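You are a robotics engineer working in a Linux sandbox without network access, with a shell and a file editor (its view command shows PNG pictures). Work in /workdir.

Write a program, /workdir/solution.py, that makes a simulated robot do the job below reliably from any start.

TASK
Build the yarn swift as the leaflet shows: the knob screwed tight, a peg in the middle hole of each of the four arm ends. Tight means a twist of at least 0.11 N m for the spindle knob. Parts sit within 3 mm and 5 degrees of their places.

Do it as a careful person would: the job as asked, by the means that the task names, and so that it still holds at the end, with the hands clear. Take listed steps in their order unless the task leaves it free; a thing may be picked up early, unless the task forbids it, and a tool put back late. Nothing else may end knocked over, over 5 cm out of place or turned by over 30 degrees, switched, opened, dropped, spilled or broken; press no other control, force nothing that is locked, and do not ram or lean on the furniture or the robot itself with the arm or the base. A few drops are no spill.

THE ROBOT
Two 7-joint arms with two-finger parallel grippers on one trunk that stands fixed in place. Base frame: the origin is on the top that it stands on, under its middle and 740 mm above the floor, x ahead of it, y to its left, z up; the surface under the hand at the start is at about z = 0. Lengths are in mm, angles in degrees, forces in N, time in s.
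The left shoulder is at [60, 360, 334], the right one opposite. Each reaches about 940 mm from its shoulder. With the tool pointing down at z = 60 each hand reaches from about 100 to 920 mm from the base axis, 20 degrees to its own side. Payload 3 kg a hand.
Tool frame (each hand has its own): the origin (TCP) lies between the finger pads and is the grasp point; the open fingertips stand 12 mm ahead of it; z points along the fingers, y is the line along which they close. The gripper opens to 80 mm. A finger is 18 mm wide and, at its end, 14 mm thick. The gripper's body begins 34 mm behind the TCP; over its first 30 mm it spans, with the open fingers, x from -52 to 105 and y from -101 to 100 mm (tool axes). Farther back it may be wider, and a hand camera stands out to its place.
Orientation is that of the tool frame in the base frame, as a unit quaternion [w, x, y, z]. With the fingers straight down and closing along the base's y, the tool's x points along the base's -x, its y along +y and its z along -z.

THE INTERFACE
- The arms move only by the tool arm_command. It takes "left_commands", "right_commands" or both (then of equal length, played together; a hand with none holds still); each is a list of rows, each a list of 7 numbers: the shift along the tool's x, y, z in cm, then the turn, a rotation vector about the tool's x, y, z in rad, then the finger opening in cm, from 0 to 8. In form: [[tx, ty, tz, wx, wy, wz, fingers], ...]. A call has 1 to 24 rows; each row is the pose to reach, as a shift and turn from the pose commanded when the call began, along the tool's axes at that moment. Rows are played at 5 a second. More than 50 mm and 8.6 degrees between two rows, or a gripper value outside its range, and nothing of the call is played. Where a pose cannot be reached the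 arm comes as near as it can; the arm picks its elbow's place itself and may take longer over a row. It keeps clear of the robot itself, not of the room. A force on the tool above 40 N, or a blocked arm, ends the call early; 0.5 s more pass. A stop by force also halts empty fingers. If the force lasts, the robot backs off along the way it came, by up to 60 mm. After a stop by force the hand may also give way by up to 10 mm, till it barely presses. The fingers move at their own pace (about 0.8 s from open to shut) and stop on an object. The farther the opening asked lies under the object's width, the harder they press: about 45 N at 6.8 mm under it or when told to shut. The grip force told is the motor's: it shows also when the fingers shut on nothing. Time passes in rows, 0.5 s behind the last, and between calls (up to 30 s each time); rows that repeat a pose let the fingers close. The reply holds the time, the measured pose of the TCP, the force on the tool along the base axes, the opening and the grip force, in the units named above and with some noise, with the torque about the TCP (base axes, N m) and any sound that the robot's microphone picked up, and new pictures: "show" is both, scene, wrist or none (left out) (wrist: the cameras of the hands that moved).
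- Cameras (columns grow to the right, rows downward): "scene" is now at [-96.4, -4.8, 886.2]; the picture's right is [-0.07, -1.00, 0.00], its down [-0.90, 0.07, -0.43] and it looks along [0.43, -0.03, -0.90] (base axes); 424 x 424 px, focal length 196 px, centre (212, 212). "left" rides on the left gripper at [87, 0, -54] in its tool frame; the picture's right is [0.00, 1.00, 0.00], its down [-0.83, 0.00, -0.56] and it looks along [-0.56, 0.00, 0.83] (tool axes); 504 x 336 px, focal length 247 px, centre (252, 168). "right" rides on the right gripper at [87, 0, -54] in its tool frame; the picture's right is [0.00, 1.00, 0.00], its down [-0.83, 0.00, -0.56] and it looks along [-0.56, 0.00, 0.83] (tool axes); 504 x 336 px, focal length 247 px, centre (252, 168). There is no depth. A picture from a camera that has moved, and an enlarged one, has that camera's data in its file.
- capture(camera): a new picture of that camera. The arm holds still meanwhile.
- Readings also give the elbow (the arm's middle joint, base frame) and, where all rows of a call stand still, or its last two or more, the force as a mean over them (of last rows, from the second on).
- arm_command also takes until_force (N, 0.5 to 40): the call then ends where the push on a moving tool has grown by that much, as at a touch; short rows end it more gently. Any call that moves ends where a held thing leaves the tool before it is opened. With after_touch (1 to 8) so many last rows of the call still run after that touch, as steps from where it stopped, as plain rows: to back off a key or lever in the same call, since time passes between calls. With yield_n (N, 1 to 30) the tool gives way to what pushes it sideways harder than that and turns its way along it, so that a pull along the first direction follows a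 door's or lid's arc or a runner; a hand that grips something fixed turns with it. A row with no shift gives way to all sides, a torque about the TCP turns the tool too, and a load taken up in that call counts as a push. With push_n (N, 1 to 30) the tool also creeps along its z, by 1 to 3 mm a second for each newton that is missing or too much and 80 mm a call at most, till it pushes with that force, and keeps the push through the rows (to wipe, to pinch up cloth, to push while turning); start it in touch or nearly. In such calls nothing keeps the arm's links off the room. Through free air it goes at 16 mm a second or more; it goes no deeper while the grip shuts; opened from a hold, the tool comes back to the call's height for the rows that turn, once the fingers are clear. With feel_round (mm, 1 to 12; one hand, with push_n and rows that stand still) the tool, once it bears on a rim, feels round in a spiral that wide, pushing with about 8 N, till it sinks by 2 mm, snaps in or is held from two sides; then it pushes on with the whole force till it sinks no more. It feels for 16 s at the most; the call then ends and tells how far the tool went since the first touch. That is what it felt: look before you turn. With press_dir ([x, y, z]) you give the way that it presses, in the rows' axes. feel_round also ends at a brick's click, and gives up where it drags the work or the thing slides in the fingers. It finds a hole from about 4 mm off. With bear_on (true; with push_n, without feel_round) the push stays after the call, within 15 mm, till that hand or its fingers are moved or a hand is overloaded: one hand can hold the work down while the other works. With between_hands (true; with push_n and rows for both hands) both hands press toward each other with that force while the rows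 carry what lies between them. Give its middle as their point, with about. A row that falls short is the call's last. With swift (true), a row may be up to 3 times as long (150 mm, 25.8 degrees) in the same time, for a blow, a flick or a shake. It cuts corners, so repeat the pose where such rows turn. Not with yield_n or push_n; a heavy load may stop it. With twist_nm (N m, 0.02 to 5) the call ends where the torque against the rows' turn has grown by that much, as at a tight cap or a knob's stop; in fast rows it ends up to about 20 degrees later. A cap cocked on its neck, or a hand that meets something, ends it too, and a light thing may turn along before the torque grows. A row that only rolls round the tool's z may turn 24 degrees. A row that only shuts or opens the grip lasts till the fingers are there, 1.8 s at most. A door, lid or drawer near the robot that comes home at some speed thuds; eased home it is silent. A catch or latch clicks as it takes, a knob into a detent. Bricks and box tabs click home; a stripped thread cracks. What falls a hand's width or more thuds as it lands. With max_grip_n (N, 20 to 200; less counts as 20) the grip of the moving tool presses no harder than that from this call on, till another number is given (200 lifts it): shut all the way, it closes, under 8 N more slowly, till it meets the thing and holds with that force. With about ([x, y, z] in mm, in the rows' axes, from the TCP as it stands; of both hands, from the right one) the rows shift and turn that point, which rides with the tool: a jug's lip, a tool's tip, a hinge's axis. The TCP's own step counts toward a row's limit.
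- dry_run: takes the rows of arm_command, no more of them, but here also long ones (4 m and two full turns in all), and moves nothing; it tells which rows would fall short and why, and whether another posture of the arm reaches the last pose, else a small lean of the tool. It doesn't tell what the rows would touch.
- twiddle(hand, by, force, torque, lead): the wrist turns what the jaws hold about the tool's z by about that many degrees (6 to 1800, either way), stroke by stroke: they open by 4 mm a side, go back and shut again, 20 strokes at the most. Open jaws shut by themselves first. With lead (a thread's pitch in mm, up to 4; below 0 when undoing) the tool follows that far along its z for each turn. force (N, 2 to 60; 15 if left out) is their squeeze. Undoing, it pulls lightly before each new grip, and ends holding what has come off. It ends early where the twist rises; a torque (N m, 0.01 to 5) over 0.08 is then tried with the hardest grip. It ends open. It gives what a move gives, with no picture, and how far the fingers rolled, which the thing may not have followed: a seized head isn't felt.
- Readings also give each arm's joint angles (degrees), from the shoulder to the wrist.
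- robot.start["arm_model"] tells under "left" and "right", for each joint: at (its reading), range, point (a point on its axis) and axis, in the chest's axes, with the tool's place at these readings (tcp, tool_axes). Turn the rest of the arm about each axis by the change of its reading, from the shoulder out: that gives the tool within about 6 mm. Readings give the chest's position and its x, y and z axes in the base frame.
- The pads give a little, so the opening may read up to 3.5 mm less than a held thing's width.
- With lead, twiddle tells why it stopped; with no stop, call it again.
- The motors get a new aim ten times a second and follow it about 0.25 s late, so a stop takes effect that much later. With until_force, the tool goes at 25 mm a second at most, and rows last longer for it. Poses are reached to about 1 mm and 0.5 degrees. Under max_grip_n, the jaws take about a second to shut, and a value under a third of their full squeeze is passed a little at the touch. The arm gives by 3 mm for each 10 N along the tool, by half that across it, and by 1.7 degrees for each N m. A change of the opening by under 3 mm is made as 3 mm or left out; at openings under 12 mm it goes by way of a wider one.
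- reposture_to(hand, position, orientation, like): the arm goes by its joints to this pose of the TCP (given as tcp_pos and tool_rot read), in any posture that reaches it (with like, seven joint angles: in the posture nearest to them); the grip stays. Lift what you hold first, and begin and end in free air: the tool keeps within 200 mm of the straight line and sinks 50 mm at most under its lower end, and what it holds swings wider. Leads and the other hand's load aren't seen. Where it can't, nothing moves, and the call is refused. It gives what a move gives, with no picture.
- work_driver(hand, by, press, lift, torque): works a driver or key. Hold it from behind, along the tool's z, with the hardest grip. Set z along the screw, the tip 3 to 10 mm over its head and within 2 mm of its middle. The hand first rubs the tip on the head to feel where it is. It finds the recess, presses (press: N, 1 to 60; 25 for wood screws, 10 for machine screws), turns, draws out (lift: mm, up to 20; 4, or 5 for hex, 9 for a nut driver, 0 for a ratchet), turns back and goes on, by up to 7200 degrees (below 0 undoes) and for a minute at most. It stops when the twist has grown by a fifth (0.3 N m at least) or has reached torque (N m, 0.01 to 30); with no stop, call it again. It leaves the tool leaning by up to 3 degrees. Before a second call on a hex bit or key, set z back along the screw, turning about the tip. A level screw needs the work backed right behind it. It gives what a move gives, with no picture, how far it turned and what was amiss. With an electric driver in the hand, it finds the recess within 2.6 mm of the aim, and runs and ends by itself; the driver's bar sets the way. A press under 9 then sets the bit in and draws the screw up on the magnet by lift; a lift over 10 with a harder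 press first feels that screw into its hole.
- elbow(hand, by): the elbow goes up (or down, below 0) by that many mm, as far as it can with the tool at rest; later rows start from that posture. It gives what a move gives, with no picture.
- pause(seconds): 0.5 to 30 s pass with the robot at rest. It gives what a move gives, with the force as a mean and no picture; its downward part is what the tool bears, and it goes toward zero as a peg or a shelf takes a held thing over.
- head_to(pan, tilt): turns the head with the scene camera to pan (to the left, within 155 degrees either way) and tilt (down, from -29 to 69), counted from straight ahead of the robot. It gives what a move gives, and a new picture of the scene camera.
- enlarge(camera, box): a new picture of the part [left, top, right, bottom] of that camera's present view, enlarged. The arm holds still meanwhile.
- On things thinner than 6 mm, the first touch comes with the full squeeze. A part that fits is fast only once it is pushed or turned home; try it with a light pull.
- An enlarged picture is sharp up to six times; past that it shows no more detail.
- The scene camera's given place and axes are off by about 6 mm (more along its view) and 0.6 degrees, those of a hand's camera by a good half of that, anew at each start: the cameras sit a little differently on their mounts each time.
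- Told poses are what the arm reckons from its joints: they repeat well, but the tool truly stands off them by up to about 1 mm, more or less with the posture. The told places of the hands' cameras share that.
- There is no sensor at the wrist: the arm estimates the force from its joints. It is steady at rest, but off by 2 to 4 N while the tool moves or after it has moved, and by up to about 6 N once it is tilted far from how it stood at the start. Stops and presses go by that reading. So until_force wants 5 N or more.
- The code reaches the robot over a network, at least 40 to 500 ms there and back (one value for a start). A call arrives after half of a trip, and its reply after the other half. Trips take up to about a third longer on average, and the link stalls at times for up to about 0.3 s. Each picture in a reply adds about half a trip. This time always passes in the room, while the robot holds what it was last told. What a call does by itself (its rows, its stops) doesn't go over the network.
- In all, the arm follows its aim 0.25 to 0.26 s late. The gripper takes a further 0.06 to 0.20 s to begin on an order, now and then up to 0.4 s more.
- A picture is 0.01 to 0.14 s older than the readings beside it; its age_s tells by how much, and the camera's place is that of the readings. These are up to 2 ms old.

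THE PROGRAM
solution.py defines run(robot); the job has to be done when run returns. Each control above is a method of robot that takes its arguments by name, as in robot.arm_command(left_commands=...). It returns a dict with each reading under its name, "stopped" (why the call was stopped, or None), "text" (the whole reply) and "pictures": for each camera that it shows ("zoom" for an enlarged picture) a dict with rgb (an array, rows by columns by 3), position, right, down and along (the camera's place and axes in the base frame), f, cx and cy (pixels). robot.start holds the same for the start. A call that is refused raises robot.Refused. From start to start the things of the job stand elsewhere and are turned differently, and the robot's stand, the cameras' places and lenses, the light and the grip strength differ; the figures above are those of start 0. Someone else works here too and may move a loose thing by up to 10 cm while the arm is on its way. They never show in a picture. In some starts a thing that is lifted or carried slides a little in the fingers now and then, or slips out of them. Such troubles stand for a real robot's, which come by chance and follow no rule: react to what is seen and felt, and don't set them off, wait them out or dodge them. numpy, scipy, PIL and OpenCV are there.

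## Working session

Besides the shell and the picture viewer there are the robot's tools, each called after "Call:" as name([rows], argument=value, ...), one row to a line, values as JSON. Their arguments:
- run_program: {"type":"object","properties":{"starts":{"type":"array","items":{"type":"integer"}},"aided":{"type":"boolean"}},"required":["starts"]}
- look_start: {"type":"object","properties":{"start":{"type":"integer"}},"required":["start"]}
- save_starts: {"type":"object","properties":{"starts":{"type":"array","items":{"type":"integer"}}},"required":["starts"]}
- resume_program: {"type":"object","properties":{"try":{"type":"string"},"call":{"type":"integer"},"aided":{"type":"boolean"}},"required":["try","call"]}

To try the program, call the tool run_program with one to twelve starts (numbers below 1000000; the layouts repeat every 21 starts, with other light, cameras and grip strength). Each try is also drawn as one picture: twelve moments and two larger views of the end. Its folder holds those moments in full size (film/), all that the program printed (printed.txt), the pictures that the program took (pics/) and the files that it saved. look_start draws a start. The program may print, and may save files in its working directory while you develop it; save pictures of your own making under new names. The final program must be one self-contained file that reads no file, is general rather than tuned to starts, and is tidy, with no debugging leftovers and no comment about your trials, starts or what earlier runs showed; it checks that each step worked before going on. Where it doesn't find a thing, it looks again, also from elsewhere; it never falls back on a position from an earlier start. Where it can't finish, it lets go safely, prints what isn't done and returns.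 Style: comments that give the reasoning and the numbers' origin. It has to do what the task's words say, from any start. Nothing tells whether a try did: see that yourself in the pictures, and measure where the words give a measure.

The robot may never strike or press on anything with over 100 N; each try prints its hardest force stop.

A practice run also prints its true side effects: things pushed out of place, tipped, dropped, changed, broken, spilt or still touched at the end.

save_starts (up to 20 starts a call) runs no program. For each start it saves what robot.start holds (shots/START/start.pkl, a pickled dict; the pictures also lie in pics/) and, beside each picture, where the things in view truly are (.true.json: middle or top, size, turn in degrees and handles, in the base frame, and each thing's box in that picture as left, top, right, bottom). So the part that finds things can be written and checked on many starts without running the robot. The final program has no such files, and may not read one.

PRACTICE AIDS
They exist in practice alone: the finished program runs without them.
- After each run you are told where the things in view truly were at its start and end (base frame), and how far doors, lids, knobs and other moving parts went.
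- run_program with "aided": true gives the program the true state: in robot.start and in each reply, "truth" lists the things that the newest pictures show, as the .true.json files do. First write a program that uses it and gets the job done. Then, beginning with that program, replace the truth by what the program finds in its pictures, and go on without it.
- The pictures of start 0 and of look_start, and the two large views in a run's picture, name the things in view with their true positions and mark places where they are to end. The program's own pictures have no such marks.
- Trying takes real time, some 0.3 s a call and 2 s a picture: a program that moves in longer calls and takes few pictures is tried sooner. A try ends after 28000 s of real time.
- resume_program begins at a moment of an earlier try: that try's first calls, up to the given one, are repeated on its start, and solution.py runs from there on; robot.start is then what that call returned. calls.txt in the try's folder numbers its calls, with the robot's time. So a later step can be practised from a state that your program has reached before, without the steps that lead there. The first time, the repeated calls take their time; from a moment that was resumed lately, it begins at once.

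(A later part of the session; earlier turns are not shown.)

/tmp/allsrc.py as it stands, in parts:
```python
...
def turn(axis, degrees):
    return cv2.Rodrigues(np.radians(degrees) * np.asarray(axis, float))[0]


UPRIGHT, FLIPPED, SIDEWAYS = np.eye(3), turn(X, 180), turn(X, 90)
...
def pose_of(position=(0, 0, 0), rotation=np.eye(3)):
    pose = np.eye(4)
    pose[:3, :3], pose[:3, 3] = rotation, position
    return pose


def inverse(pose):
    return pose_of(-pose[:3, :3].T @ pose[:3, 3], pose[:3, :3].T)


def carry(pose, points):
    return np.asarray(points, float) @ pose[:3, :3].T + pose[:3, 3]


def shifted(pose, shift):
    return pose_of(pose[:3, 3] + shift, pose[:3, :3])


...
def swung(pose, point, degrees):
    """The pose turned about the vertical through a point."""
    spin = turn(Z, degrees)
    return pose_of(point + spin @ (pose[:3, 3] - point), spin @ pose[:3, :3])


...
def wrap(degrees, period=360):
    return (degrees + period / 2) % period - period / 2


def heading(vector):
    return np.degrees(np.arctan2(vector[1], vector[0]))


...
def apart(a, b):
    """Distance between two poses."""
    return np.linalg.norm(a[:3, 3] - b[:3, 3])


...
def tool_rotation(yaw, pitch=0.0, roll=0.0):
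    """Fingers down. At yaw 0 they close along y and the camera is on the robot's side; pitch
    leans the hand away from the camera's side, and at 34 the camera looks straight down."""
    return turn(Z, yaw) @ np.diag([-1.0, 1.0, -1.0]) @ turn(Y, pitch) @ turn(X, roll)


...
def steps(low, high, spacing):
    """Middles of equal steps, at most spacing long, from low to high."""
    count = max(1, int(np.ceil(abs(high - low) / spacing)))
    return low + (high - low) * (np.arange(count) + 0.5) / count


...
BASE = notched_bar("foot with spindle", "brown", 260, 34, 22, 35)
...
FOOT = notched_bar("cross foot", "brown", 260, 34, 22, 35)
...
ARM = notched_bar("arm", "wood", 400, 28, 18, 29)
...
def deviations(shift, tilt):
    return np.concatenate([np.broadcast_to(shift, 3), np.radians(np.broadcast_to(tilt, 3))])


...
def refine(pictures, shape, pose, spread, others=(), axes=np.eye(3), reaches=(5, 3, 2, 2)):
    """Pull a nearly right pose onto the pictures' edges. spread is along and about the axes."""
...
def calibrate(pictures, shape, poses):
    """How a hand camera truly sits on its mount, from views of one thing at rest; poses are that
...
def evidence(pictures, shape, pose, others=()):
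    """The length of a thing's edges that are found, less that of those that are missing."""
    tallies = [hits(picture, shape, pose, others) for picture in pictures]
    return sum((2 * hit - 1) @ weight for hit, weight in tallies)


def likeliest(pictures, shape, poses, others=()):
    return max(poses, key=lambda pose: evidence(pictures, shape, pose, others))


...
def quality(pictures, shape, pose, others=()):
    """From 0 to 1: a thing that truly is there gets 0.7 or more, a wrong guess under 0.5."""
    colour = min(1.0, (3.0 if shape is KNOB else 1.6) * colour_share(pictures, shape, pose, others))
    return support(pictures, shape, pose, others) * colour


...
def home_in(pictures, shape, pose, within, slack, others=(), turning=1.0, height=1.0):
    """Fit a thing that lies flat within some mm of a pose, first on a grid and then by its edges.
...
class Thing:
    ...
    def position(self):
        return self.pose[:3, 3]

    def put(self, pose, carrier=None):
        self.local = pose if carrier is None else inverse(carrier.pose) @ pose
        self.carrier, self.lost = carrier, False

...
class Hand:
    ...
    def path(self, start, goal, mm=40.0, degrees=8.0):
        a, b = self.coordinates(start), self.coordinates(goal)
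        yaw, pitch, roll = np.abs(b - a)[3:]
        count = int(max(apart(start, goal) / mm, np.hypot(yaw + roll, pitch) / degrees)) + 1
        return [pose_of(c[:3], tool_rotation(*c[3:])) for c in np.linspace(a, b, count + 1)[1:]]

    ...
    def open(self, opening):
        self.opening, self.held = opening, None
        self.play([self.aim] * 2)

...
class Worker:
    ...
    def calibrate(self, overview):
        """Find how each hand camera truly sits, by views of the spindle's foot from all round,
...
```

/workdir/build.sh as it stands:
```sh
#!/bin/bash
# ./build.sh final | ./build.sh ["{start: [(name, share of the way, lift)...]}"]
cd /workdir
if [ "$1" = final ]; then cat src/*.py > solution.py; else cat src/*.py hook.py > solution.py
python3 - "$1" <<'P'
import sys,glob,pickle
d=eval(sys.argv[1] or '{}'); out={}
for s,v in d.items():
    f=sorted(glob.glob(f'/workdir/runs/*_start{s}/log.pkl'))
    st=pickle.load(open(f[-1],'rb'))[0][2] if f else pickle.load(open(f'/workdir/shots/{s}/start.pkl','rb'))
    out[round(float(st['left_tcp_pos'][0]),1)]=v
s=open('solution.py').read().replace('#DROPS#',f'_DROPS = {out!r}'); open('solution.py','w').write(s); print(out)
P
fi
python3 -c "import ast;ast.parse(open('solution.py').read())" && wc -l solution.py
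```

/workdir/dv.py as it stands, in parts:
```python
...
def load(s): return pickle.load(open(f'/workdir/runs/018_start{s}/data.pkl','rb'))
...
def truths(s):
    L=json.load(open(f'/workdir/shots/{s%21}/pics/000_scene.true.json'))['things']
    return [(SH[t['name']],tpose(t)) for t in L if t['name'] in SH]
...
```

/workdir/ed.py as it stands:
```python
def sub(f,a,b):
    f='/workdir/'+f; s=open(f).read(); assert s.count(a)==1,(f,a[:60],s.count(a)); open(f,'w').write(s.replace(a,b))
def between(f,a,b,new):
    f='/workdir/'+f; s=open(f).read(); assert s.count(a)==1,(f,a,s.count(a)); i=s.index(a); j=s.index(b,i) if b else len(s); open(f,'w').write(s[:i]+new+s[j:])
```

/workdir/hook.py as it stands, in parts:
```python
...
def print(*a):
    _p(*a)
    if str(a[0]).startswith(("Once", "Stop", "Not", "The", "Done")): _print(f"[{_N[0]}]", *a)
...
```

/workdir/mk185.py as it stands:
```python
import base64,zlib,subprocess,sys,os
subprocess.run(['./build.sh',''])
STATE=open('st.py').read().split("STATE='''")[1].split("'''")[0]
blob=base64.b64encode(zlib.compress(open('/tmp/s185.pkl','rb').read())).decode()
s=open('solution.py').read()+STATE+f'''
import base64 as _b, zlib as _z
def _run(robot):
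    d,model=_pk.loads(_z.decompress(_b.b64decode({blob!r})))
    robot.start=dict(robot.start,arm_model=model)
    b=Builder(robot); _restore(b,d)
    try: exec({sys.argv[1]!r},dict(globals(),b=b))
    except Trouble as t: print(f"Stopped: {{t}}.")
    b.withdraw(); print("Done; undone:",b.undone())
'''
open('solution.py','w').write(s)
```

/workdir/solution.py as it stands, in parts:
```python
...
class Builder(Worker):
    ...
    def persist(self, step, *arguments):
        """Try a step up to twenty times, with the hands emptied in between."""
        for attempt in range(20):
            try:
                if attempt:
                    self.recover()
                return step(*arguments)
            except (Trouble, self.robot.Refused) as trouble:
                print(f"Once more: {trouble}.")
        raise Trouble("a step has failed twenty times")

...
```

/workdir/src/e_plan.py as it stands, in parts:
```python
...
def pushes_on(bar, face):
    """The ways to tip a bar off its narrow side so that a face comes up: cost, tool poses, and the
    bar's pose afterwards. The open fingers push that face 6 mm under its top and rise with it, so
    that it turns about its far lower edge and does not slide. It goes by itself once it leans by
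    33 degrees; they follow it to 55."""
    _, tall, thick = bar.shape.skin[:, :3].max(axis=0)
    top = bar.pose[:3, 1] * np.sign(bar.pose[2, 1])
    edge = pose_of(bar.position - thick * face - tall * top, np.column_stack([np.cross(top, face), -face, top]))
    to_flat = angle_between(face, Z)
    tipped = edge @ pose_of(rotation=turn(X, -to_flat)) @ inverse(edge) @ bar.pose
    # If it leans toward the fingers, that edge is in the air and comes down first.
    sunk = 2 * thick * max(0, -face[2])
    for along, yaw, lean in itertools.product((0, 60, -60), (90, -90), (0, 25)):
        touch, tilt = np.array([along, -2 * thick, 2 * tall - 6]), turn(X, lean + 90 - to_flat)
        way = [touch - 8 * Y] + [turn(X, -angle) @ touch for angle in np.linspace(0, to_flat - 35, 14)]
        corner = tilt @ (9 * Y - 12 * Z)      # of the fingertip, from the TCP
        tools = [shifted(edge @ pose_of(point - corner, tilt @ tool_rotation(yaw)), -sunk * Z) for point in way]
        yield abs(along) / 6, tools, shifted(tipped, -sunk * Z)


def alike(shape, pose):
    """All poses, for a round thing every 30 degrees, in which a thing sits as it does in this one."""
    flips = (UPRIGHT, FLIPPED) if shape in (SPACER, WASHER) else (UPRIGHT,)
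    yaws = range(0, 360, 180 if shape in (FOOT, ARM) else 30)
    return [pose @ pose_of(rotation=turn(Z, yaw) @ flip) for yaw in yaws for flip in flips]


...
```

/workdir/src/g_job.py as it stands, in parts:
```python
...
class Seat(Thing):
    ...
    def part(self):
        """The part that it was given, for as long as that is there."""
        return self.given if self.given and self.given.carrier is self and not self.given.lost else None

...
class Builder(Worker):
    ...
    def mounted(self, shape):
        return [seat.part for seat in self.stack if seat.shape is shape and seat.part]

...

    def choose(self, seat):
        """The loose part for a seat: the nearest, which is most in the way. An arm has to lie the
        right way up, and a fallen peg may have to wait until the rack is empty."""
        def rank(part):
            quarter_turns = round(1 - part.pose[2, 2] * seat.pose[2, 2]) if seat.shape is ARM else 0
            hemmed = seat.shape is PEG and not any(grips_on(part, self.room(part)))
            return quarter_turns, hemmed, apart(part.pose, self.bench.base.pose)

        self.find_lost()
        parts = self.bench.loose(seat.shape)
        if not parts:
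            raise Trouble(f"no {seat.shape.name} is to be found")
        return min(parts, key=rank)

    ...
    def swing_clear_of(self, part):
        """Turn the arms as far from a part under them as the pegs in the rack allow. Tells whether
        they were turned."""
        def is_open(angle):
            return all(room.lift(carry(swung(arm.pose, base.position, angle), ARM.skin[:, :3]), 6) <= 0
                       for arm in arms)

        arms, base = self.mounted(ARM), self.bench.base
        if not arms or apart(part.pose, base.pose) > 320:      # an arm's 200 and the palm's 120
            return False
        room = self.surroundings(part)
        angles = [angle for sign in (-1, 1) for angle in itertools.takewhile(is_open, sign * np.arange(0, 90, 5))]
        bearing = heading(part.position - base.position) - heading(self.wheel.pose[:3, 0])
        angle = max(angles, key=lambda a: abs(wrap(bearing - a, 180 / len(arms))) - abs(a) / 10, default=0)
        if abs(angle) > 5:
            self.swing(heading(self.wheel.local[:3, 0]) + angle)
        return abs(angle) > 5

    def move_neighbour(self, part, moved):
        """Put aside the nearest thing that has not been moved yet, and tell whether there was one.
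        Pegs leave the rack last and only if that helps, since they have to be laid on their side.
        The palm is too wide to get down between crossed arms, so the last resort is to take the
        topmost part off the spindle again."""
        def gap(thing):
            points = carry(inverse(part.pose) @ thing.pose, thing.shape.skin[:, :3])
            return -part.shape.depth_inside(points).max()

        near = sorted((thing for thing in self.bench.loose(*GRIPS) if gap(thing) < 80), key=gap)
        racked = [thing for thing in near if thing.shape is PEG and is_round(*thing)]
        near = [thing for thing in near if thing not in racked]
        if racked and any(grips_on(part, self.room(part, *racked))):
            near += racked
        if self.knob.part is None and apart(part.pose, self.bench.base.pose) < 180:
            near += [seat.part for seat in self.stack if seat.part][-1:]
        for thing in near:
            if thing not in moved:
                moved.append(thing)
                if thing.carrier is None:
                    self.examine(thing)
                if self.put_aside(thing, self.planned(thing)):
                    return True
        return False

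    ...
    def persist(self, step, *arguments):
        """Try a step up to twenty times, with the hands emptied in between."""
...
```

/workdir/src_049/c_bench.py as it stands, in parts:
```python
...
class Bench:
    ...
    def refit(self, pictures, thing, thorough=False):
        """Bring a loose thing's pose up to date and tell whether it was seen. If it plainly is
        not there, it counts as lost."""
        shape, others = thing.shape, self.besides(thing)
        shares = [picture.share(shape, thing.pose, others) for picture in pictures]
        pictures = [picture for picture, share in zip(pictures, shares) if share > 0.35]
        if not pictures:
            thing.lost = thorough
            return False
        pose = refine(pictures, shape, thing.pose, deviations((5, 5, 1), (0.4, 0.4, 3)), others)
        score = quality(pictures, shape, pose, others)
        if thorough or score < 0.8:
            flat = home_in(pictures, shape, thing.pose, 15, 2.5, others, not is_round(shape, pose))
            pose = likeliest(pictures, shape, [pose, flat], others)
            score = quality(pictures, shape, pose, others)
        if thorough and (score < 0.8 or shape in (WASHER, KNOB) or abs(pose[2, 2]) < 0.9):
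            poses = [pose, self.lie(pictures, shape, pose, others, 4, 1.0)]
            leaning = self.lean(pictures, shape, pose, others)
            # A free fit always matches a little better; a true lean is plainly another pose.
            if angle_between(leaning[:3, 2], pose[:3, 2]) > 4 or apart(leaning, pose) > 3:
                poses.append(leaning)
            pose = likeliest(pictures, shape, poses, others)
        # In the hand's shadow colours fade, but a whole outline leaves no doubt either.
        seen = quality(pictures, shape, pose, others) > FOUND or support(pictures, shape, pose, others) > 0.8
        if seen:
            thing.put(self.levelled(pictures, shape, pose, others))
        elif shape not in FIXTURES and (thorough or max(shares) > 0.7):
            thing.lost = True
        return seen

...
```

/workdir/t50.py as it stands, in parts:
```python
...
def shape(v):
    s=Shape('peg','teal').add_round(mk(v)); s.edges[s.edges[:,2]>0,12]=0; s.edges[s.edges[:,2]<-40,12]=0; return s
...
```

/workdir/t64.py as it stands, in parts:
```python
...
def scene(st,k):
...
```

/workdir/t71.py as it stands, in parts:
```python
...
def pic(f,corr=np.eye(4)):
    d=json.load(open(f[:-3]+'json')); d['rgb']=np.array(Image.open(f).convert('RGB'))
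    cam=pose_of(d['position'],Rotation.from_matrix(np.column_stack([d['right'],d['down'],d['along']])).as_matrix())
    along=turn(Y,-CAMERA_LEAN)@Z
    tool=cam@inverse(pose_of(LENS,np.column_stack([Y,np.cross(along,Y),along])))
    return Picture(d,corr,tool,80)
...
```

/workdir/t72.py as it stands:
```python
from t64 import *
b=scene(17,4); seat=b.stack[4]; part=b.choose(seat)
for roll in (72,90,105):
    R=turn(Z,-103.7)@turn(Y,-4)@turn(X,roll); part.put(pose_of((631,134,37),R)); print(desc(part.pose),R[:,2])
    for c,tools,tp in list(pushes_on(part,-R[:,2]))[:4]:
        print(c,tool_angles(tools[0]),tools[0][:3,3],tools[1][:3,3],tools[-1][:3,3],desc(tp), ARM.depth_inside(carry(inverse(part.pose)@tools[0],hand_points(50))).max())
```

```bash
cd /workdir && python3 - <<'E'
from ed import *
sub('src/c_bench.py','''            pose = likeliest(pictures, shape, poses, others)
        # In the hand's shadow''','''            pose = likeliest(pictures, shape, poses, others)
        if thorough and shape in (FOOT, ARM):      # only the notch tells a bar from itself turned over
            poses = [refine(pictures, shape, pose @ pose_of(rotation=roll), deviations((4, 4, 2), 2), others)
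                     for roll in (UPRIGHT, FLIPPED)]
            if likeliest(pictures, shape, poses, others) is poses[1]:
                pose = poses[1]
        # In the hand's shadow''')
sub('src/e_plan.py','''bar's pose afterwards. The open fingers push that face 6 mm under its top and rise with it, so
    that it turns about its far lower edge and does not slide. It goes by itself once it leans by
    33 degrees; they follow it to 55."""''','''bar's pose afterwards. The open fingers push that face round its far lower edge. They rub up it
    meanwhile, from 13 to 4 mm under its top, so that their friction lifts it and it does not slide.
    It goes by itself once it leans by 33 degrees; they follow it to 55."""''')
between('src/e_plan.py','''    # If it leans toward the fingers''','def alike','''    way = [turn(X, -part * (to_flat - 35)) @ (0, -2 * thick, 2 * tall - 13 + 9 * part) for part in steps(0, 1, 0.06)]
    for along, yaw, lean in itertools.product((0, 60, -60), (90, -90), (0, 25)):
        tilt = turn(X, lean + 90 - to_flat)
        offset = along * X - tilt @ (9 * Y - 12 * Z)      # of the TCP from the fingertips' leading edge
        tools = [edge @ pose_of(point + offset, tilt @ tool_rotation(yaw)) for point in (way[0] - 10 * Y, *way)]
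        yield abs(along) / 6, tools, tipped


''')
E
python3 t72.py | cut -c1-150; ls runs/*/snap.pkl | wc -l; ls -d runs/04*/ | wc -l
cat > t74.py <<'E'
"""does the flip test ever overturn a right pose? uses the first examine pictures of final runs"""
from t71 import *
for d in sorted(glob.glob('runs/049_*')+glob.glob('runs/042_*'))[int(sys.argv[1])::2]:
    st=int(d.split('start')[1]); T=truths(st); fs=sorted(glob.glob(d+'/pics/*.png'),key=lambda f:int(os.path.basename(f).split('_')[0]))
    hs=[f for f in fs if ('left' in f or 'right' in f) and '/000_' not in f]
    base=[p for s,p in T if s is BASE][0]; C_={}
    for side in('right','left'):
        Ps=[pic(f) for f in hs if side in f][:7] if 0 else [pic(f) for f in [f for f in hs if side in f][:7]]
        poses=[refine([p],BASE,home_in([p],BASE,base,12,2.5,height=5),deviations(10,3)) for p in Ps]
        C_[side],_=calibrate(Ps,BASE,poses)
    out=[]
    hs=hs[14:70]; cams=[json.load(open(f[:-3]+'json')) for f in hs]
    for s,p in T:
        if s not in(FOOT,ARM): continue
        aim=[np.linalg.norm(np.array(c['position'])+270*np.array(c['along'])-p[:3,3])<45 for c in cams]
        for i in range(len(hs)-1):
            if aim[i] and aim[i+1]:
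                ps=[pic(f,C_[f.split('_')[-1][:-4]]) for f in hs[i:i+2]]
                q=home_in(ps,s,p,15,2.5,[],1)
                fits=[refine(ps,s,q@pose_of(rotation=r),deviations((4,4,2),2)) for r in (UPRIGHT,FLIPPED)]
                e=[evidence(ps,s,f) for f in fits]
                out.append(f"{s.name[-4:]}{'^' if p[2,2]>0 else 'v'} {e[0]-e[1]:.0f} q{quality(ps,s,fits[0]):.2f}"); break
    print(st,out,flush=True)
E
(python3 t74.py 0 > /tmp/o0 2>&1 & python3 t74.py 1 > /tmp/o1 2>&1; wait); cat /tmp/o0 /tmp/o1
```

```text
[631. 134.  37.] yaw -103.70 tilt 72.05 [-0.92  0.25  0.31]
0.0 [166.3   -0.05  -4.  ] [657.48 128.13  45.12] [648.29 130.59  48.2 ] [619.93 138.86  67.07] [604.86 140.26  35.48] yaw -103.70 tilt 176.00 -4.7430
0.0 [164.43 -24.98  -4.41] [661.51 126.79  40.2 ] [652.32 129.26  43.28] [623.96 137.53  62.15] [604.86 140.26  35.48] yaw -103.70 tilt 176.00 -9.4158
0.0 [-13.7    0.05   4.  ] [657.48 128.13  45.12] [648.29 130.59  48.2 ] [619.93 138.86  67.07] [604.86 140.26  35.48] yaw -103.70 tilt 176.00 -4.7430
0.0 [-15.57  24.98   4.41] [661.51 126.79  40.2 ] [652.32 129.26  43.28] [623.96 137.53  62.15] [604.86 140.26  35.48] yaw -103.70 tilt 176.00 -9.4158
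[631. 134.  37.] yaw -103.70 tilt 90.00 [-0.97  0.24  0.  ]
0.0 [166.3   0.   -4. ] [658.01 128.41  50.73] [648.29 130.77  50.73] [623.36 137.77  63.54] [608.57 139.11  32.01] yaw -103.70 tilt 176.00 -8.5619111
0.0 [164.44 -24.93  -4.41] [662.03 127.07  45.82] [652.32 129.44  45.82] [627.39 136.44  58.62] [608.57 139.11  32.01] yaw -103.70 tilt 176.00 -9.5619
0.0 [-13.7   0.    4. ] [658.01 128.41  50.73] [648.29 130.77  50.73] [623.36 137.77  63.54] [608.57 139.11  32.01] yaw -103.70 tilt 176.00 -8.5619111
0.0 [-15.56  24.93   4.41] [662.03 127.07  45.82] [652.32 129.44  45.82] [627.39 136.44  58.62] [608.57 139.11  32.01] yaw -103.70 tilt 176.00 -9.5619
[631. 134.  37.] yaw -103.70 tilt 104.96 [-0.94  0.21 -0.26]
0.0 [166.3    0.04  -4.  ] [657.16 128.94  55.37] [647.74 131.06  52.79] [626.91 136.77  61.63] [612.35 138.05  30.16] yaw -103.70 tilt 176.00 -9.6824
0.0 [164.44 -24.9   -4.41] [661.19 127.61  50.46] [651.77 129.72  47.88] [630.94 135.43  56.71] [612.35 138.05  30.16] yaw -103.70 tilt 176.00 -9.6824
0.0 [-13.7   -0.04   4.  ] [657.16 128.94  55.37] [647.74 131.06  52.79] [626.91 136.77  61.63] [612.35 138.05  30.16] yaw -103.70 tilt 176.00 -9.6824
0.0 [-15.56  24.9    4.41] [661.19 127.61  50.46] [651.77 129.72  47.88] [630.94 135.43  56.71] [612.35 138.05  30.16] yaw -103.70 tilt 176.00 -9.6824
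43
47
10 ['footv 287 q0.96', 'arm^ 188 q0.95', 'armv 177 q0.92']
12 ['footv 269 q0.96', 'arm^ 253 q0.77', 'armv 174 q0.89']
14 ['footv 300 q0.95', 'arm^ 206 q0.94', 'armv 180 q0.92']
16 ['footv 303 q0.96', 'arm^ 230 q0.95', 'armv 176 q0.89']
18 ['footv 279 q0.95', 'arm^ 165 q0.92', 'armv 171 q0.95']
20 ['footv 311 q0.96', 'arm^ 209 q0.96', 'armv 178 q0.94']
179 ['footv 289 q0.97', 'arm^ 228 q0.97', 'armv 185 q0.89']
181 ['footv 301 q0.97', 'arm^ 156 q0.93', 'armv 208 q0.84']
183 ['footv 294 q0.93', 'arm^ 224 q0.92', 'armv 195 q0.93']
185 ['footv 294 q0.93', 'arm^ 209 q0.91', 'armv 169 q0.94']
187 ['footv 294 q0.92', 'arm^ 194 q0.90', 'armv 170 q0.94']
200 ['footv 295 q0.95', 'arm^ 221 q0.96', 'armv 167 q0.91']
11 ['footv 303 q0.96']
13 ['footv 301 q0.97', 'arm^ 158 q0.93', 'armv 165 q0.93']
15 ['footv 306 q0.97', 'arm^ 196 q0.95', 'armv 196 q0.85']
17 ['footv 302 q0.94', 'arm^ 239 q0.92', 'armv 188 q0.88']
19 ['footv 293 q0.96', 'arm^ 185 q0.90', 'armv 171 q0.93']
178 ['footv 292 q0.96', 'arm^ 179 q0.93', 'armv 172 q0.90']
180 ['footv 280 q0.96', 'arm^ 181 q0.80', 'armv 185 q0.87']
182 ['footv 305 q0.94', 'arm^ 173 q0.92', 'armv 199 q0.93']
184 ['footv 287 q0.96', 'arm^ 169 q0.92', 'armv 188 q0.93']
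186 ['footv 313 q0.96', 'arm^ 207 q0.93', 'armv 206 q0.93']
188 ['footv 289 q0.95', 'arm^ 238 q0.95', 'armv 198 q0.94']
```

```bash
cd /workdir && python3 mk185.py 'b.survey(); b.persist(b.view_swift, b.wheel.position); b.persist(b.stack_up, b.stack[4])' && sed -i 's/for attempt in range(20)/for attempt in range(7)/' solution.py
```

```text
{}
2466 solution.py
```

Call:
resume_program(try="049_start185", call=336)

```text
start 185: the program ran to its end; ended at 666 s after 59 calls; force stops 0; side effects: none; picture: runs/053_start185/film.png
truly, at the start (base frame, mm): cross foot middle [410.0, -315.0, 22.0], turned 90.0 degrees; swift spacer middle [515.0, -230.0, 31.0], turned 90.0 degrees; swift arm middle [585.0, -207.0, 20.0], turned -93.0 degrees; nylon washer middle [515.0, -310.0, 15.0], turned 90.0 degrees; swift arm middle [620.0, 216.0, 20.0], turned 90.0 degrees; nylon washer middle [349.0, 348.0, 10.0], turned 129.0 degrees; yarn peg middle [415.0, 170.0, 66.0], turned 90.0 degrees; yarn peg middle [415.0, 228.0, 66.0], turned 90.0 degrees; yarn peg middle [415.0, 286.0, 66.0], turned 90.0 degrees; yarn peg middle [415.0, 344.0, 66.0], turned 90.0 degrees; spindle knob middle [470.0, 270.0, 22.0], turned -14.0 degrees; swift foot with spindle middle [515.0, -20.0, 67.0], turned 90.0 degrees; grey project board middle [515.0, -20.0, 16.0], turned 90.0 degrees; orange t-shirt middle [339.0, 569.0, 31.0], its own corners (two of the hem, then the upper outer ends) [[327.0, 601.0, 9.0], [320.0, 575.0, 1.0], [252.0, 511.0, 1.0], [438.0, 596.0, 2.0]], the middle of its top edge [355.0, 525.0, 2.0], 22% lying open; yarn swift leaflet middle [178.0, -27.0, 133.0], turned 93.0 degrees
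truly, at the end (base frame, mm): cross foot middle [398.0, 11.0, 22.0], turned 175.0 degrees; swift spacer middle [397.0, 11.0, 53.0], turned 144.0 degrees; swift arm middle [398.0, 11.0, 91.0], turned -66.0 degrees; nylon washer middle [398.0, 11.0, 78.0], turned 59.0 degrees; swift arm middle [577.0, 76.0, 55.0], turned 52.0 degrees; nylon washer middle [348.0, 348.0, 10.0], turned 129.0 degrees; yarn peg middle [415.0, 170.0, 66.0], turned 90.0 degrees; yarn peg middle [415.0, 228.0, 66.0], turned 90.0 degrees; yarn peg middle [415.0, 286.0, 66.0], turned 90.0 degrees; yarn peg middle [415.0, 344.0, 66.0], turned 90.0 degrees; spindle knob middle [470.0, 270.0, 22.0], turned -14.0 degrees; orange t-shirt middle [339.0, 569.0, 31.0], its own corners (two of the hem, then the upper outer ends) [[327.0, 601.0, 9.0], [320.0, 575.0, 1.0], [252.0, 511.0, 1.0], [438.0, 596.0, 2.0]], the middle of its top edge [355.0, 525.0, 2.0], 22% lying open
[10] Once more: the arm is not where it was.
[22] Once more: the arm could not be taken as it lay.
[42] Once more: the arm slipped out of the fingers.
[45] Once more: the swift is not where it was.
[49] Once more: the swift is not where it was.
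[53] Once more: the swift is not where it was.
[57] Once more: the swift is not where it was.
[57] Stopped: a step has failed twenty times.
[59] Done; undone: ['the arm is not on the spindle', 'the washer is not on the spindle', 'the knob is not on the spindle', 'the knob is not tight', 'an arm end has no peg', 'an arm end has no peg', 'an arm end has no peg', 'an arm end has no peg']
calls 59 cpu 49
```

```bash
cd /workdir; cut -c1-190 $(ls -d runs/*_start185 | tail -1)/trace.txt | tr -s ' '
```

```text
[4] survey lost: []
[6] swift [514.7 -22.2 22. ] yaw 90.0 tilt 0.0 q 0.86 wheel 45.3
[10] Once more: the arm is not where it was.
[14] examine arm [631. 133.9 36.3] yaw -103.7 tilt 71.5 moved [-4.3 4. 11.5] lost []
[19] confirm [ 1.9 -0.6 0. ]
[22] tip True [631. 133.9 36.3] yaw -103.7 tilt 71.5 -> [604.8 140.2 34.9] yaw -103.7 tilt 175.1
[22] Once more: the arm could not be taken as it lay.
[27] examine arm [595.1 144.1 33.7] yaw -103.6 tilt 175.8 moved [-9.7 3.9 -1.2] lost []
[29] plan left cost 6.7 open 40 pick [608.2 198. 38.6 76.4 38.2 -0. ] place [ 476. -61.3 99. -134.7 34. -0. ]
[32] confirm [ 0.1 -0.7 -0. ]
[39] confirm [ 0.1 0.3 -0. ]
[40] grasped 27.8 [-7.0, 38.0, 16.4, 115.0, 43.5, 42.4, 46.5]
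[42] Once more: the arm slipped out of the fingers.
[45] Once more: the swift is not where it was.
[47] swift [397.8 9.5 22. ] yaw 84.8 tilt 0.0 q 0.90 wheel 30.7
[49] Once more: the swift is not where it was.
[51] swift [397.6 9.4 22. ] yaw 84.9 tilt 0.0 q 0.86 wheel 29.1
[53] Once more: the swift is not where it was.
[55] swift [397.6 9.2 22. ] yaw 84.9 tilt 0.0 q 0.84 wheel 29.2
[57] Once more: the swift is not where it was.
[57] Stopped: a step has failed twenty times.
[59] Done; undone: ['the arm is not on the spindle', 'the washer is not on the spindle', 'the knob is not on the spindle', 'the knob is not tight', 'an arm end has no peg', 'an arm end has n
```

```bash
cd /workdir && python3 - <<'E'
from ed import *
sub('src/g_job.py','''    def choose(self, seat):''','''    def is_roofed(self, part, angle=0):
        """Whether a part reaches under the arms, or to within 6 mm of that, once they are turned by an
        angle. Lifting it would hook the whole swift."""
        points = carry(swung(part.pose, self.bench.base.position, -angle), part.shape.skin[:, :3])
        points = points[points[:, 2] < self.wheel.position[2] - 12]
        return any(np.all(np.abs(carry(inverse(arm.pose), points)[:, :2]) < (206, 20), axis=1).any()
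                   for arm in self.mounted(ARM))

    def plan(self, thing, *arguments):
        return None if self.is_roofed(thing) else super().plan(thing, *arguments)

    def choose(self, seat):''')
sub('src/g_job.py','''        if not arms or apart(part.pose, base.pose) > 320:      # an arm's 200 and the palm's 120
            return False''','''        near = apart(part.pose, base.pose) < 320 or self.is_roofed(part)      # an arm's 200 and the palm's 120
        if not (arms and near):
            return False''')
sub('src/g_job.py','''        angle = max(angles, key=lambda a: abs(wrap(bearing - a, 180 / len(arms))) - abs(a) / 10, default=0)
''','''        angle = max(angles, key=merit, default=0)
''')
sub('src/g_job.py','''        arms, base = self.mounted(ARM), self.bench.base
''','''        def merit(angle):
            bare = sum(not self.is_roofed(part, angle + error) for error in (-5, 0, 5))
            return bare, abs(wrap(bearing - angle, 180 / len(arms))) - abs(angle) / 10

        arms, base = self.mounted(ARM), self.bench.base
''')
sub('src/g_job.py','''        if self.knob.part is None and apart(part.pose, self.bench.base.pose) < 180:''','''        if self.knob.part is None and (apart(part.pose, self.bench.base.pose) < 180 or self.is_roofed(part)):''')
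E
cat > t75.py <<'E'
from t64 import *
b=scene(17,4); B=b.bench; B.base.put(shifted(B.base.pose,-2*Y)); seat=b.stack[4]; part=b.choose(seat)
part.put(pose_of((595.1,144.1,33.7),turn(Z,-103.6)@turn(Y,-4.2)@FLIPPED))
print([(a,b.is_roofed(part,a)) for a in range(-90,91,15)], heading(b.wheel.pose[:3,0]))
b.persist(b.stack_up,seat); print(b.acts)
E
python3 t75.py; python3 - <<'E'
import pickle
L=pickle.load(open('/workdir/runs/053_start185/log.pkl','rb'))
for i in range(39,44):
    n,k,r=L[i]; print(i,n,{a:(len(b) if isinstance(b,list) else b) for a,b in k.items()},r.get('left_tcp_pos'),r.get('left_tool_rot'),r.get('left_contact_force'),r.get('left_torque'),r.get('left_grip_width'),r.get('stopped'))
from PIL import Image, ImageDraw
import glob,os
fs=sorted(glob.glob('/workdir/runs/053_start185/pics/*.png'))[10:19]
W=Image.new('RGB',(1512,336*3))
for i,n in enumerate(fs):
    m=Image.open(n).convert('RGB').resize((504,336))
    ImageDraw.Draw(m).text((5,5),os.path.basename(n),fill=(255,255,0))
    W.paste(m,((i%3)*504,(i//3)*336))
W.save('/tmp/p185.png')
E
```

```text
[(-90, True), (-75, True), (-60, True), (-45, True), (-30, True), (-15, True), (0, True), (15, True), (30, True), (45, True), (60, True), (75, True), (90, True)] 135.0
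Once more: the arm could not be taken as it lay.
['swing', 'aside arm', 'aside arm']
39 arm_command {'left_commands': 1, 'show': 'wrist'} [607.6, 197.4, 38.8] [-0.256, -0.584, 0.744, -0.201] [0.9, 0.1, 1.3] [0.29, 0.32, -0.09] 40.0 None
40 arm_command {'left_commands': 2} [607.6, 197.4, 38.8] [-0.256, -0.584, 0.744, -0.201] [0.8, 0.1, 1.5] [0.26, 0.33, -0.1] 27.8 None
41 arm_command {'left_commands': 10} [608.6, 197.0, 168.2] [-0.262, -0.583, 0.742, -0.201] [1.0, -0.7, -0.7] [0.14, 0.19, -0.12] 27.8 None
42 arm_command {'left_commands': 20} [579.9, 117.0, 167.2] [-0.313, -0.147, 0.937, -0.044] [1.1, 1.2, -1.2] [0.3, 0.32, 0.15] 0.0 stopped in row 11 (left hand): the held thing left the tool; the commanded pose is now the measured one
43 arm_command {'left_commands': 2} [579.8, 117.0, 167.1] [-0.314, -0.148, 0.937, -0.044] [1.2, 1.2, -0.9] [0.18, 0.33, 0.06] 12.0 None
```

View /tmp/p185.png

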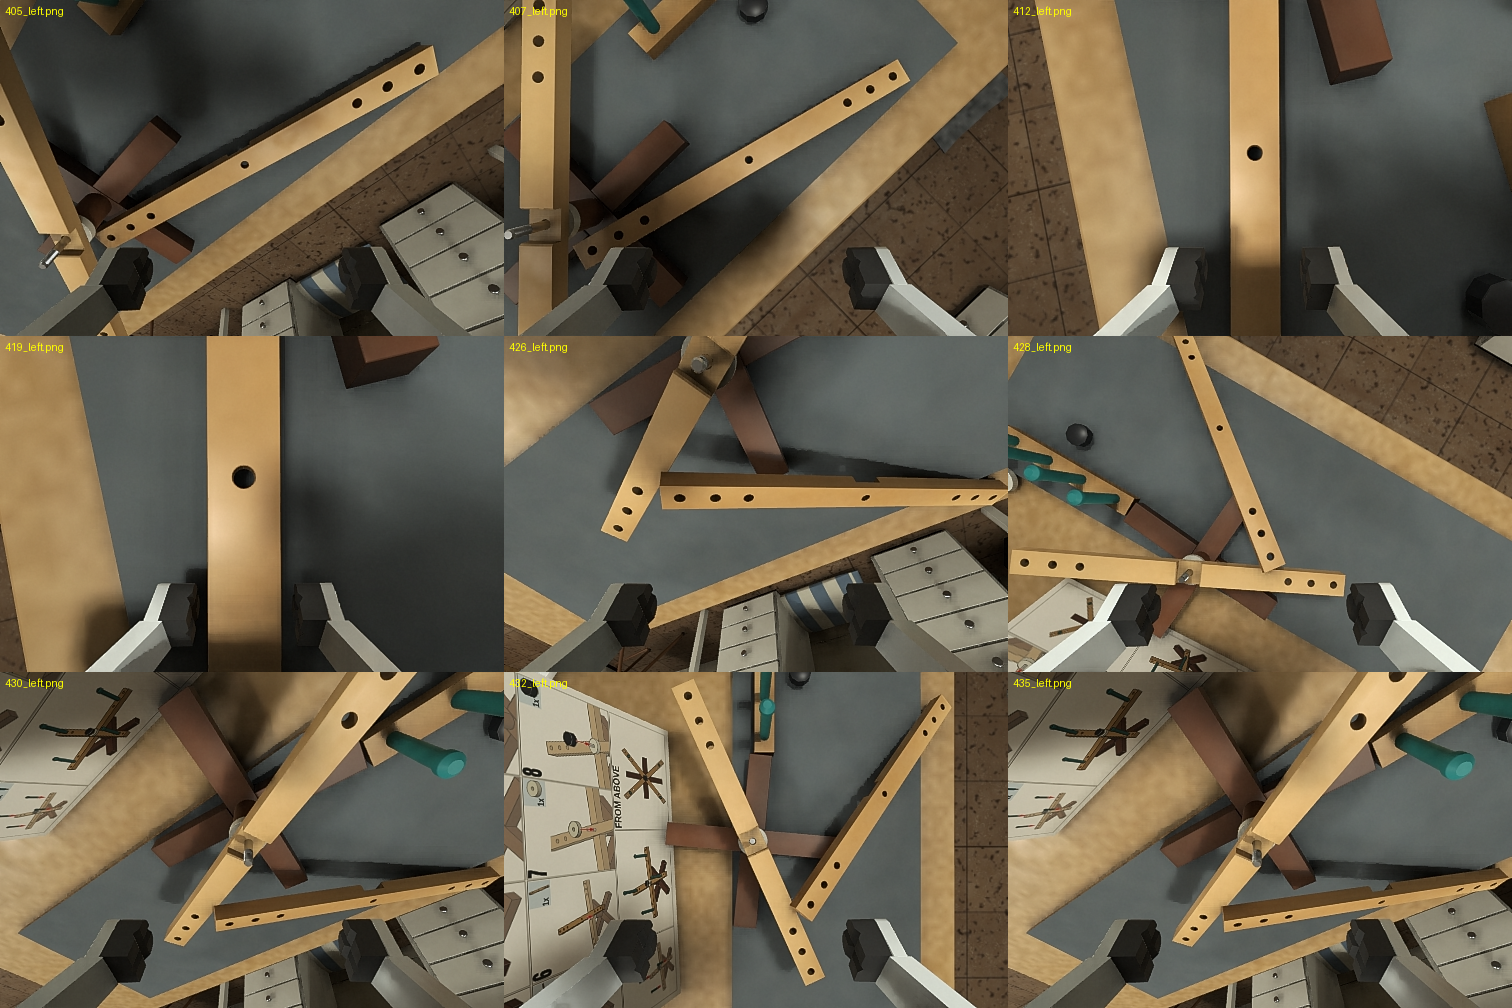

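```bash
cd /workdir && python3 mk185.py 'b.survey(); b.persist(b.view_swift, b.wheel.position); b.persist(b.stack_up, b.stack[4])' && sed -i 's/for attempt in range(20)/for attempt in range(8)/' solution.py
```

```text
{}
2482 solution.py
```

Call:
resume_program(try="049_start185", call=336)

```text
start 185: the program ran to its end; ended at 787 s after 160 calls; force stops 0; side effects: none; picture: runs/054_start185/film.png
truly, at the start (base frame, mm): cross foot middle [410.0, -315.0, 22.0], turned 90.0 degrees; swift spacer middle [515.0, -230.0, 31.0], turned 90.0 degrees; swift arm middle [585.0, -207.0, 20.0], turned -93.0 degrees; nylon washer middle [515.0, -310.0, 15.0], turned 90.0 degrees; swift arm middle [620.0, 216.0, 20.0], turned 90.0 degrees; nylon washer middle [349.0, 348.0, 10.0], turned 129.0 degrees; yarn peg middle [415.0, 170.0, 66.0], turned 90.0 degrees; yarn peg middle [415.0, 228.0, 66.0], turned 90.0 degrees; yarn peg middle [415.0, 286.0, 66.0], turned 90.0 degrees; yarn peg middle [415.0, 344.0, 66.0], turned 90.0 degrees; spindle knob middle [470.0, 270.0, 22.0], turned -14.0 degrees; swift foot with spindle middle [515.0, -20.0, 67.0], turned 90.0 degrees; grey project board middle [515.0, -20.0, 16.0], turned 90.0 degrees; orange t-shirt middle [339.0, 569.0, 31.0], its own corners (two of the hem, then the upper outer ends) [[327.0, 601.0, 9.0], [320.0, 575.0, 1.0], [252.0, 511.0, 1.0], [438.0, 596.0, 2.0]], the middle of its top edge [355.0, 525.0, 2.0], 22% lying open; yarn swift leaflet middle [178.0, -27.0, 133.0], turned 93.0 degrees
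truly, at the end (base frame, mm): cross foot middle [515.0, -21.0, 22.0], turned -180.0 degrees; swift spacer middle [515.0, -21.0, 53.0], turned 150.0 degrees; swift arm middle [515.0, -21.0, 90.0], turned -45.0 degrees; nylon washer middle [515.0, -21.0, 77.0], turned 79.0 degrees; swift arm middle [515.0, -21.0, 90.0], turned -135.0 degrees; nylon washer middle [348.0, 348.0, 10.0], turned 129.0 degrees; yarn peg middle [415.0, 286.0, 66.0], turned 90.0 degrees; yarn peg middle [415.0, 344.0, 66.0], turned 90.0 degrees; orange t-shirt middle [339.0, 569.0, 31.0], its own corners (two of the hem, then the upper outer ends) [[327.0, 601.0, 9.0], [320.0, 575.0, 1.0], [252.0, 511.0, 1.0], [438.0, 596.0, 2.0]], the middle of its top edge [355.0, 525.0, 2.0], 22% lying open
[10] Once more: the arm is not where it was.
[23] Once more: the arm could not be taken as it lay.
[97] Once more: the arm could not be taken as it lay.
[160] Done; undone: ['the washer is not on the spindle', 'the knob is not on the spindle', 'the knob is not tight', 'an arm end has no peg', 'an arm end has no peg', 'an arm end has no peg', 'an arm end has no peg']
calls 160 cpu 43
```

```bash
cd /workdir; cut -c1-190 $(ls -d runs/*_start185 | tail -1)/trace.txt | tr -s ' '
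```

```text
[4] survey lost: []
[6] swift [514.7 -22.2 22. ] yaw 90.0 tilt 0.0 q 0.85 wheel 45.3
[10] Once more: the arm is not where it was.
[14] examine arm [630.6 133.3 36. ] yaw -103.7 tilt 71.6 moved [-5.1 2.2 11.1] lost []
[19] confirm [ 2.9 -0.3 0. ]
[23] tip True [630.6 133.3 36. ] yaw -103.7 tilt 71.6 -> [604.4 139.6 34.6] yaw -103.7 tilt 175.2
[23] Once more: the arm could not be taken as it lay.
[28] examine arm [598.8 142.5 33.8] yaw -103.8 tilt 175.8 moved [-5.6 2.8 -0.7] lost []
[28] tip False [598.8 142.5 33.8] yaw -103.8 tilt 175.8 -> [598.8 142.5 33.8] yaw -103.8 tilt 175.8
[30] plan? left cost 5.5 open 40 pick [610. 205. 29. -90. 34. -0.] place [ 476. -61.3 99. -134.7 34. -0. ]
[34] plan? right cost 8.4 open 40 pick [ 420. -245. 29. 90. 34. 0.] place [553.4 16.9 99. 45.3 34. 0. ]
[36] plan? right cost 7.0 open 40 pick [ 555. -300. 28.7 0. 26. -0. ] place [553.4 16.9 98.7 45.3 26. 0. ]
[38] plan? right cost 6.9 open 40 pick [ 555. -380. 28.7 0. 26. -0. ] place [553.4 16.9 98.7 45.3 26. 0. ]
[40] plan? left cost 7.2 open 40 pick [ 468. -210. 26.3 -180. 2. 0. ] place [ 492.2 -44.9 96.3 -134.7 2. -0. ]
[42] plan? right cost 8.1 open 40 pick [ 570. -295. 28.7 90. 26. 0. ] place [553.4 16.9 98.7 45.3 26. 0. ]
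[44] swift [515.1 -22.2 22. ] yaw 90.0 tilt 0.0 q 0.88 wheel 45.2
[56] swift [514.8 -21.5 22. ] yaw 90.1 tilt 0.0 q 0.83 wheel 0.1
[56] swung to 0.3
[60] examine arm [597.8 142.9 32.1] yaw -103.7 tilt 176.4 moved [-1.1 0.4 -1.8] lost []
[60] tip False [597.8 142.9 32.1] yaw -103.7 tilt 176.4 -> [597.8 142.9 32.1] yaw -103.7 tilt 176.4
[64] plan? left cost 7.8 open 40 pick [610. 292. 28.7 90. 26. 0. ] place [546.8 -21.3 98.7 0.2 26. 0. ]
[66] plan? right cost 7.1 open 40 pick [ 610. -332. 28.7 -90. 26. -0. ] place [546.8 -21.3 98.7 0.2 26. 0. ]
[68] plan? right cost 7.8 open 40 pick [ 420. -332. 28.9 -90. 42. -0. ] place [546.8 -21.3 98.9 0.2 42. 0. ]
[70] plan? right cost 5.5 open 40 pick [ 542. -300. 28.9 0. 42. -0. ] place [546.8 -21.3 98.9 0.2 42. 0. ]
[72] plan? right cost 4.7 open 40 pick [ 542. -380. 28.7 0. 26. -0. ] place [546.8 -21.3 98.7 0.2 26. 0. ]
[78] plan left cost 6.6 open 40 pick [605.5 174.4 39. 76.3 37.6 0.1] place [ 478. -300. 29. -180. 34. -0.]
[81] confirm [ 0.8 -0.3 0. ]
[85] confirm [0.2 0. 0. ]
[86] grasped 27.9 [-13.3, 40.0, 25.6, 115.8, 36.7, 37.2, 52.4]
[90] in hand [ 0.7 -0.2 -1.1] [-0.2 -0.2 -0.2] s 1.00
[97] put down arm [ 510.4 -300.7 21.2] yaw 0.1 tilt 179.9
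[97] Once more: the arm could not be taken as it lay.
[100] swift [515.2 -23.3 22. ] yaw 90.2 tilt 0.0 q 0.93 wheel 0.3
[116] swift [513.9 -21.7 22. ] yaw 90.1 tilt 0.0 q 0.86 wheel 45.2
[116] swung to 45.0
[120] examine arm [ 510. -299.1 20. ] yaw 0.2 tilt 180.0 moved [-0.4 1.7 -1.2] lost []
[122] plan right cost 4.2 open 40 pick [ 542. -298.9 28.2 0.2 18. 0. ] place [536.4 1.1 98.2 45.3 18. 0. ]
[125] confirm [-0.1 0.3 -0. ]
[132] confirm [-0. -0.3 -0. ]
[133] grasped 27.8 [-28.3, 36.2, 33.3, 124.0, -25.1, 46.5, 23.7]
[138] in hand [0.3 0. 0.5] [-0.3 -0.1 -0. ] s 0.99
[138] swift [513.9 -22. 22. ] yaw 90.1 tilt 0.0 q 0.86 wheel 45.2
[139] aim [-0.2 0. 0. ]
[153] inserted entry 41 end 6.0 at 5.7 off [-0. -0.6] caught [] [19.5, 37.3, 20.8, 99.9, -16.4, 64.2, 3.2]
[158] swift [514.8 -21. 22. ] yaw 90.1 tilt 0.0 q 0.85 wheel 45.1
[158] sits arm True [-0.5 -0. -0.7] tilt 0.6 q 0.89
[160] Done; undone: ['the washer is not on the spindle', 'the knob is not on the spindle', 'the knob is not tight', 'an arm end has no peg', 'an arm end has no peg', 'an arm end has no peg',
```

```bash
cd /workdir && cp final_049.py solution.py && (timeout 280 python3 t64.py 5 14 "(7,)" > /tmp/o0 2>&1 & timeout 280 python3 t64.py 6 7 "(4,5,6)" > /tmp/o1 2>&1; wait); cat /tmp/o0 /tmp/o1 | cut -c1-190
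```

```text
ok   7 7 peg [ 109. -110.   -2.] r 155 tilt 90 ['swing', 'aside peg'] 11s 
ok   7 8 peg [  83. -213.   -2.] r 229 tilt 90 ['swing', 'carry 120', 'aside peg'] 6s 
ok   7 7 peg [  98. -202.   -2.] r 225 tilt 90 ['swing', 'carry 140', 'aside peg'] 12s 
ok   7 9 peg [  61. -229.   -2.] r 237 tilt 90 ['swing', 'carry 80', 'aside peg'] 10s 
ok   7 0 peg [ 100. -209.   -2.] r 232 tilt 90 ['swing', 'carry 100', 'aside peg'] 7s 
ok   7 1 peg [ 101. -201.   -2.] r 225 tilt 90 ['swing', 'carry 60', 'aside peg'] 33s 
ok   7 4 peg [  92. -217.   -2.] r 236 tilt 90 ['swing', 'carry 80', 'aside peg'] 13s 
ok   7 2 peg [ 73. -74.  -2.] r 104 tilt 90 ['swing', 'aside peg'] 16s 
ok   7 9 peg [  91. -201.   -2.] r 221 tilt 90 ['swing', 'carry 120', 'aside peg'] 6s 
ok   7 2 peg [ 21. 161.  -2.] r 163 tilt 90 [] 1s 
ok   7 5 peg [-57. 229.  -2.] r 236 tilt 90 ['swing', 'carry 160', 'aside peg'] 9s 
ok   7 2 peg [ 70. -94.  -2.] r 117 tilt 90 ['swing', 'aside peg'] 9s 
ok   7 5 peg [ 52. 216.  -2.] r 222 tilt 90 ['swing', 'carry 280', 'aside peg'] 8s 
ok   7 9 peg [-73. 215.  -2.] r 227 tilt 90 ['swing', 'carry 140', 'aside peg'] 9s 
Traceback (most recent call last):
  File "/workdir/t64.py", line 57, in <module>
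    try: b.persist(b.stack_up,seat) if k<7 else b.persist(b.mount,seat); ok='ok  '
         ~~~~~~~~~^^^^^^^^^^^^^^^^^
  File "/tmp/allsrc.py", line 2343, in persist
    return step(*arguments)
  File "/tmp/allsrc.py", line 2166, in stack_up
    self.mount(seat)
    ~~~~~~~~~~^^^^^^
  File "/workdir/t64.py", line 27, in mount
    h,pl=s.fetch(seat); t=h.held; h.held=None; seat.give(t,(pl.place@t.local)[:3,:3])
         ~~~~~~~^^^^^^
  File "/tmp/allsrc.py", line 2036, in fetch
    self.make_room(part, seat)
    ~~~~~~~~~~~~~~^^^^^^^^^^^^
  File "/tmp/allsrc.py", line 1975, in make_room
    while not (self.tip_over(part, seat.pose) or self.put_aside(part, self.planned(part), cost_of)):
               ~~~~~~~~~~~~~^^^^^^^^^^^^^^^^^
  File "/tmp/allsrc.py", line 1796, in tip_over
    self.confirm(hand, bar)
    ~~~~~~~~~~~~^^^^^^^^^^^
  File "/tmp/allsrc.py", line 1646, in confirm
    picture, others = hand.look(), self.bench.besides(thing)
                      ~~~~~~~~~^^
  File "/tmp/allsrc.py", line 1341, in look
    self.play([self.aim], show="wrist")
    ~~~~~~~~~^^^^^^^^^^^^^^^^^^^^^^^^^^
  File "/tmp/allsrc.py", line 1184, in play
    self.note(self.robot.arm_command(**self.rows(some), **options))
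              ^^^^^^^^^^^^^^^^^^^^^^
AttributeError: 'Rb' object has no attribute 'arm_command'
```

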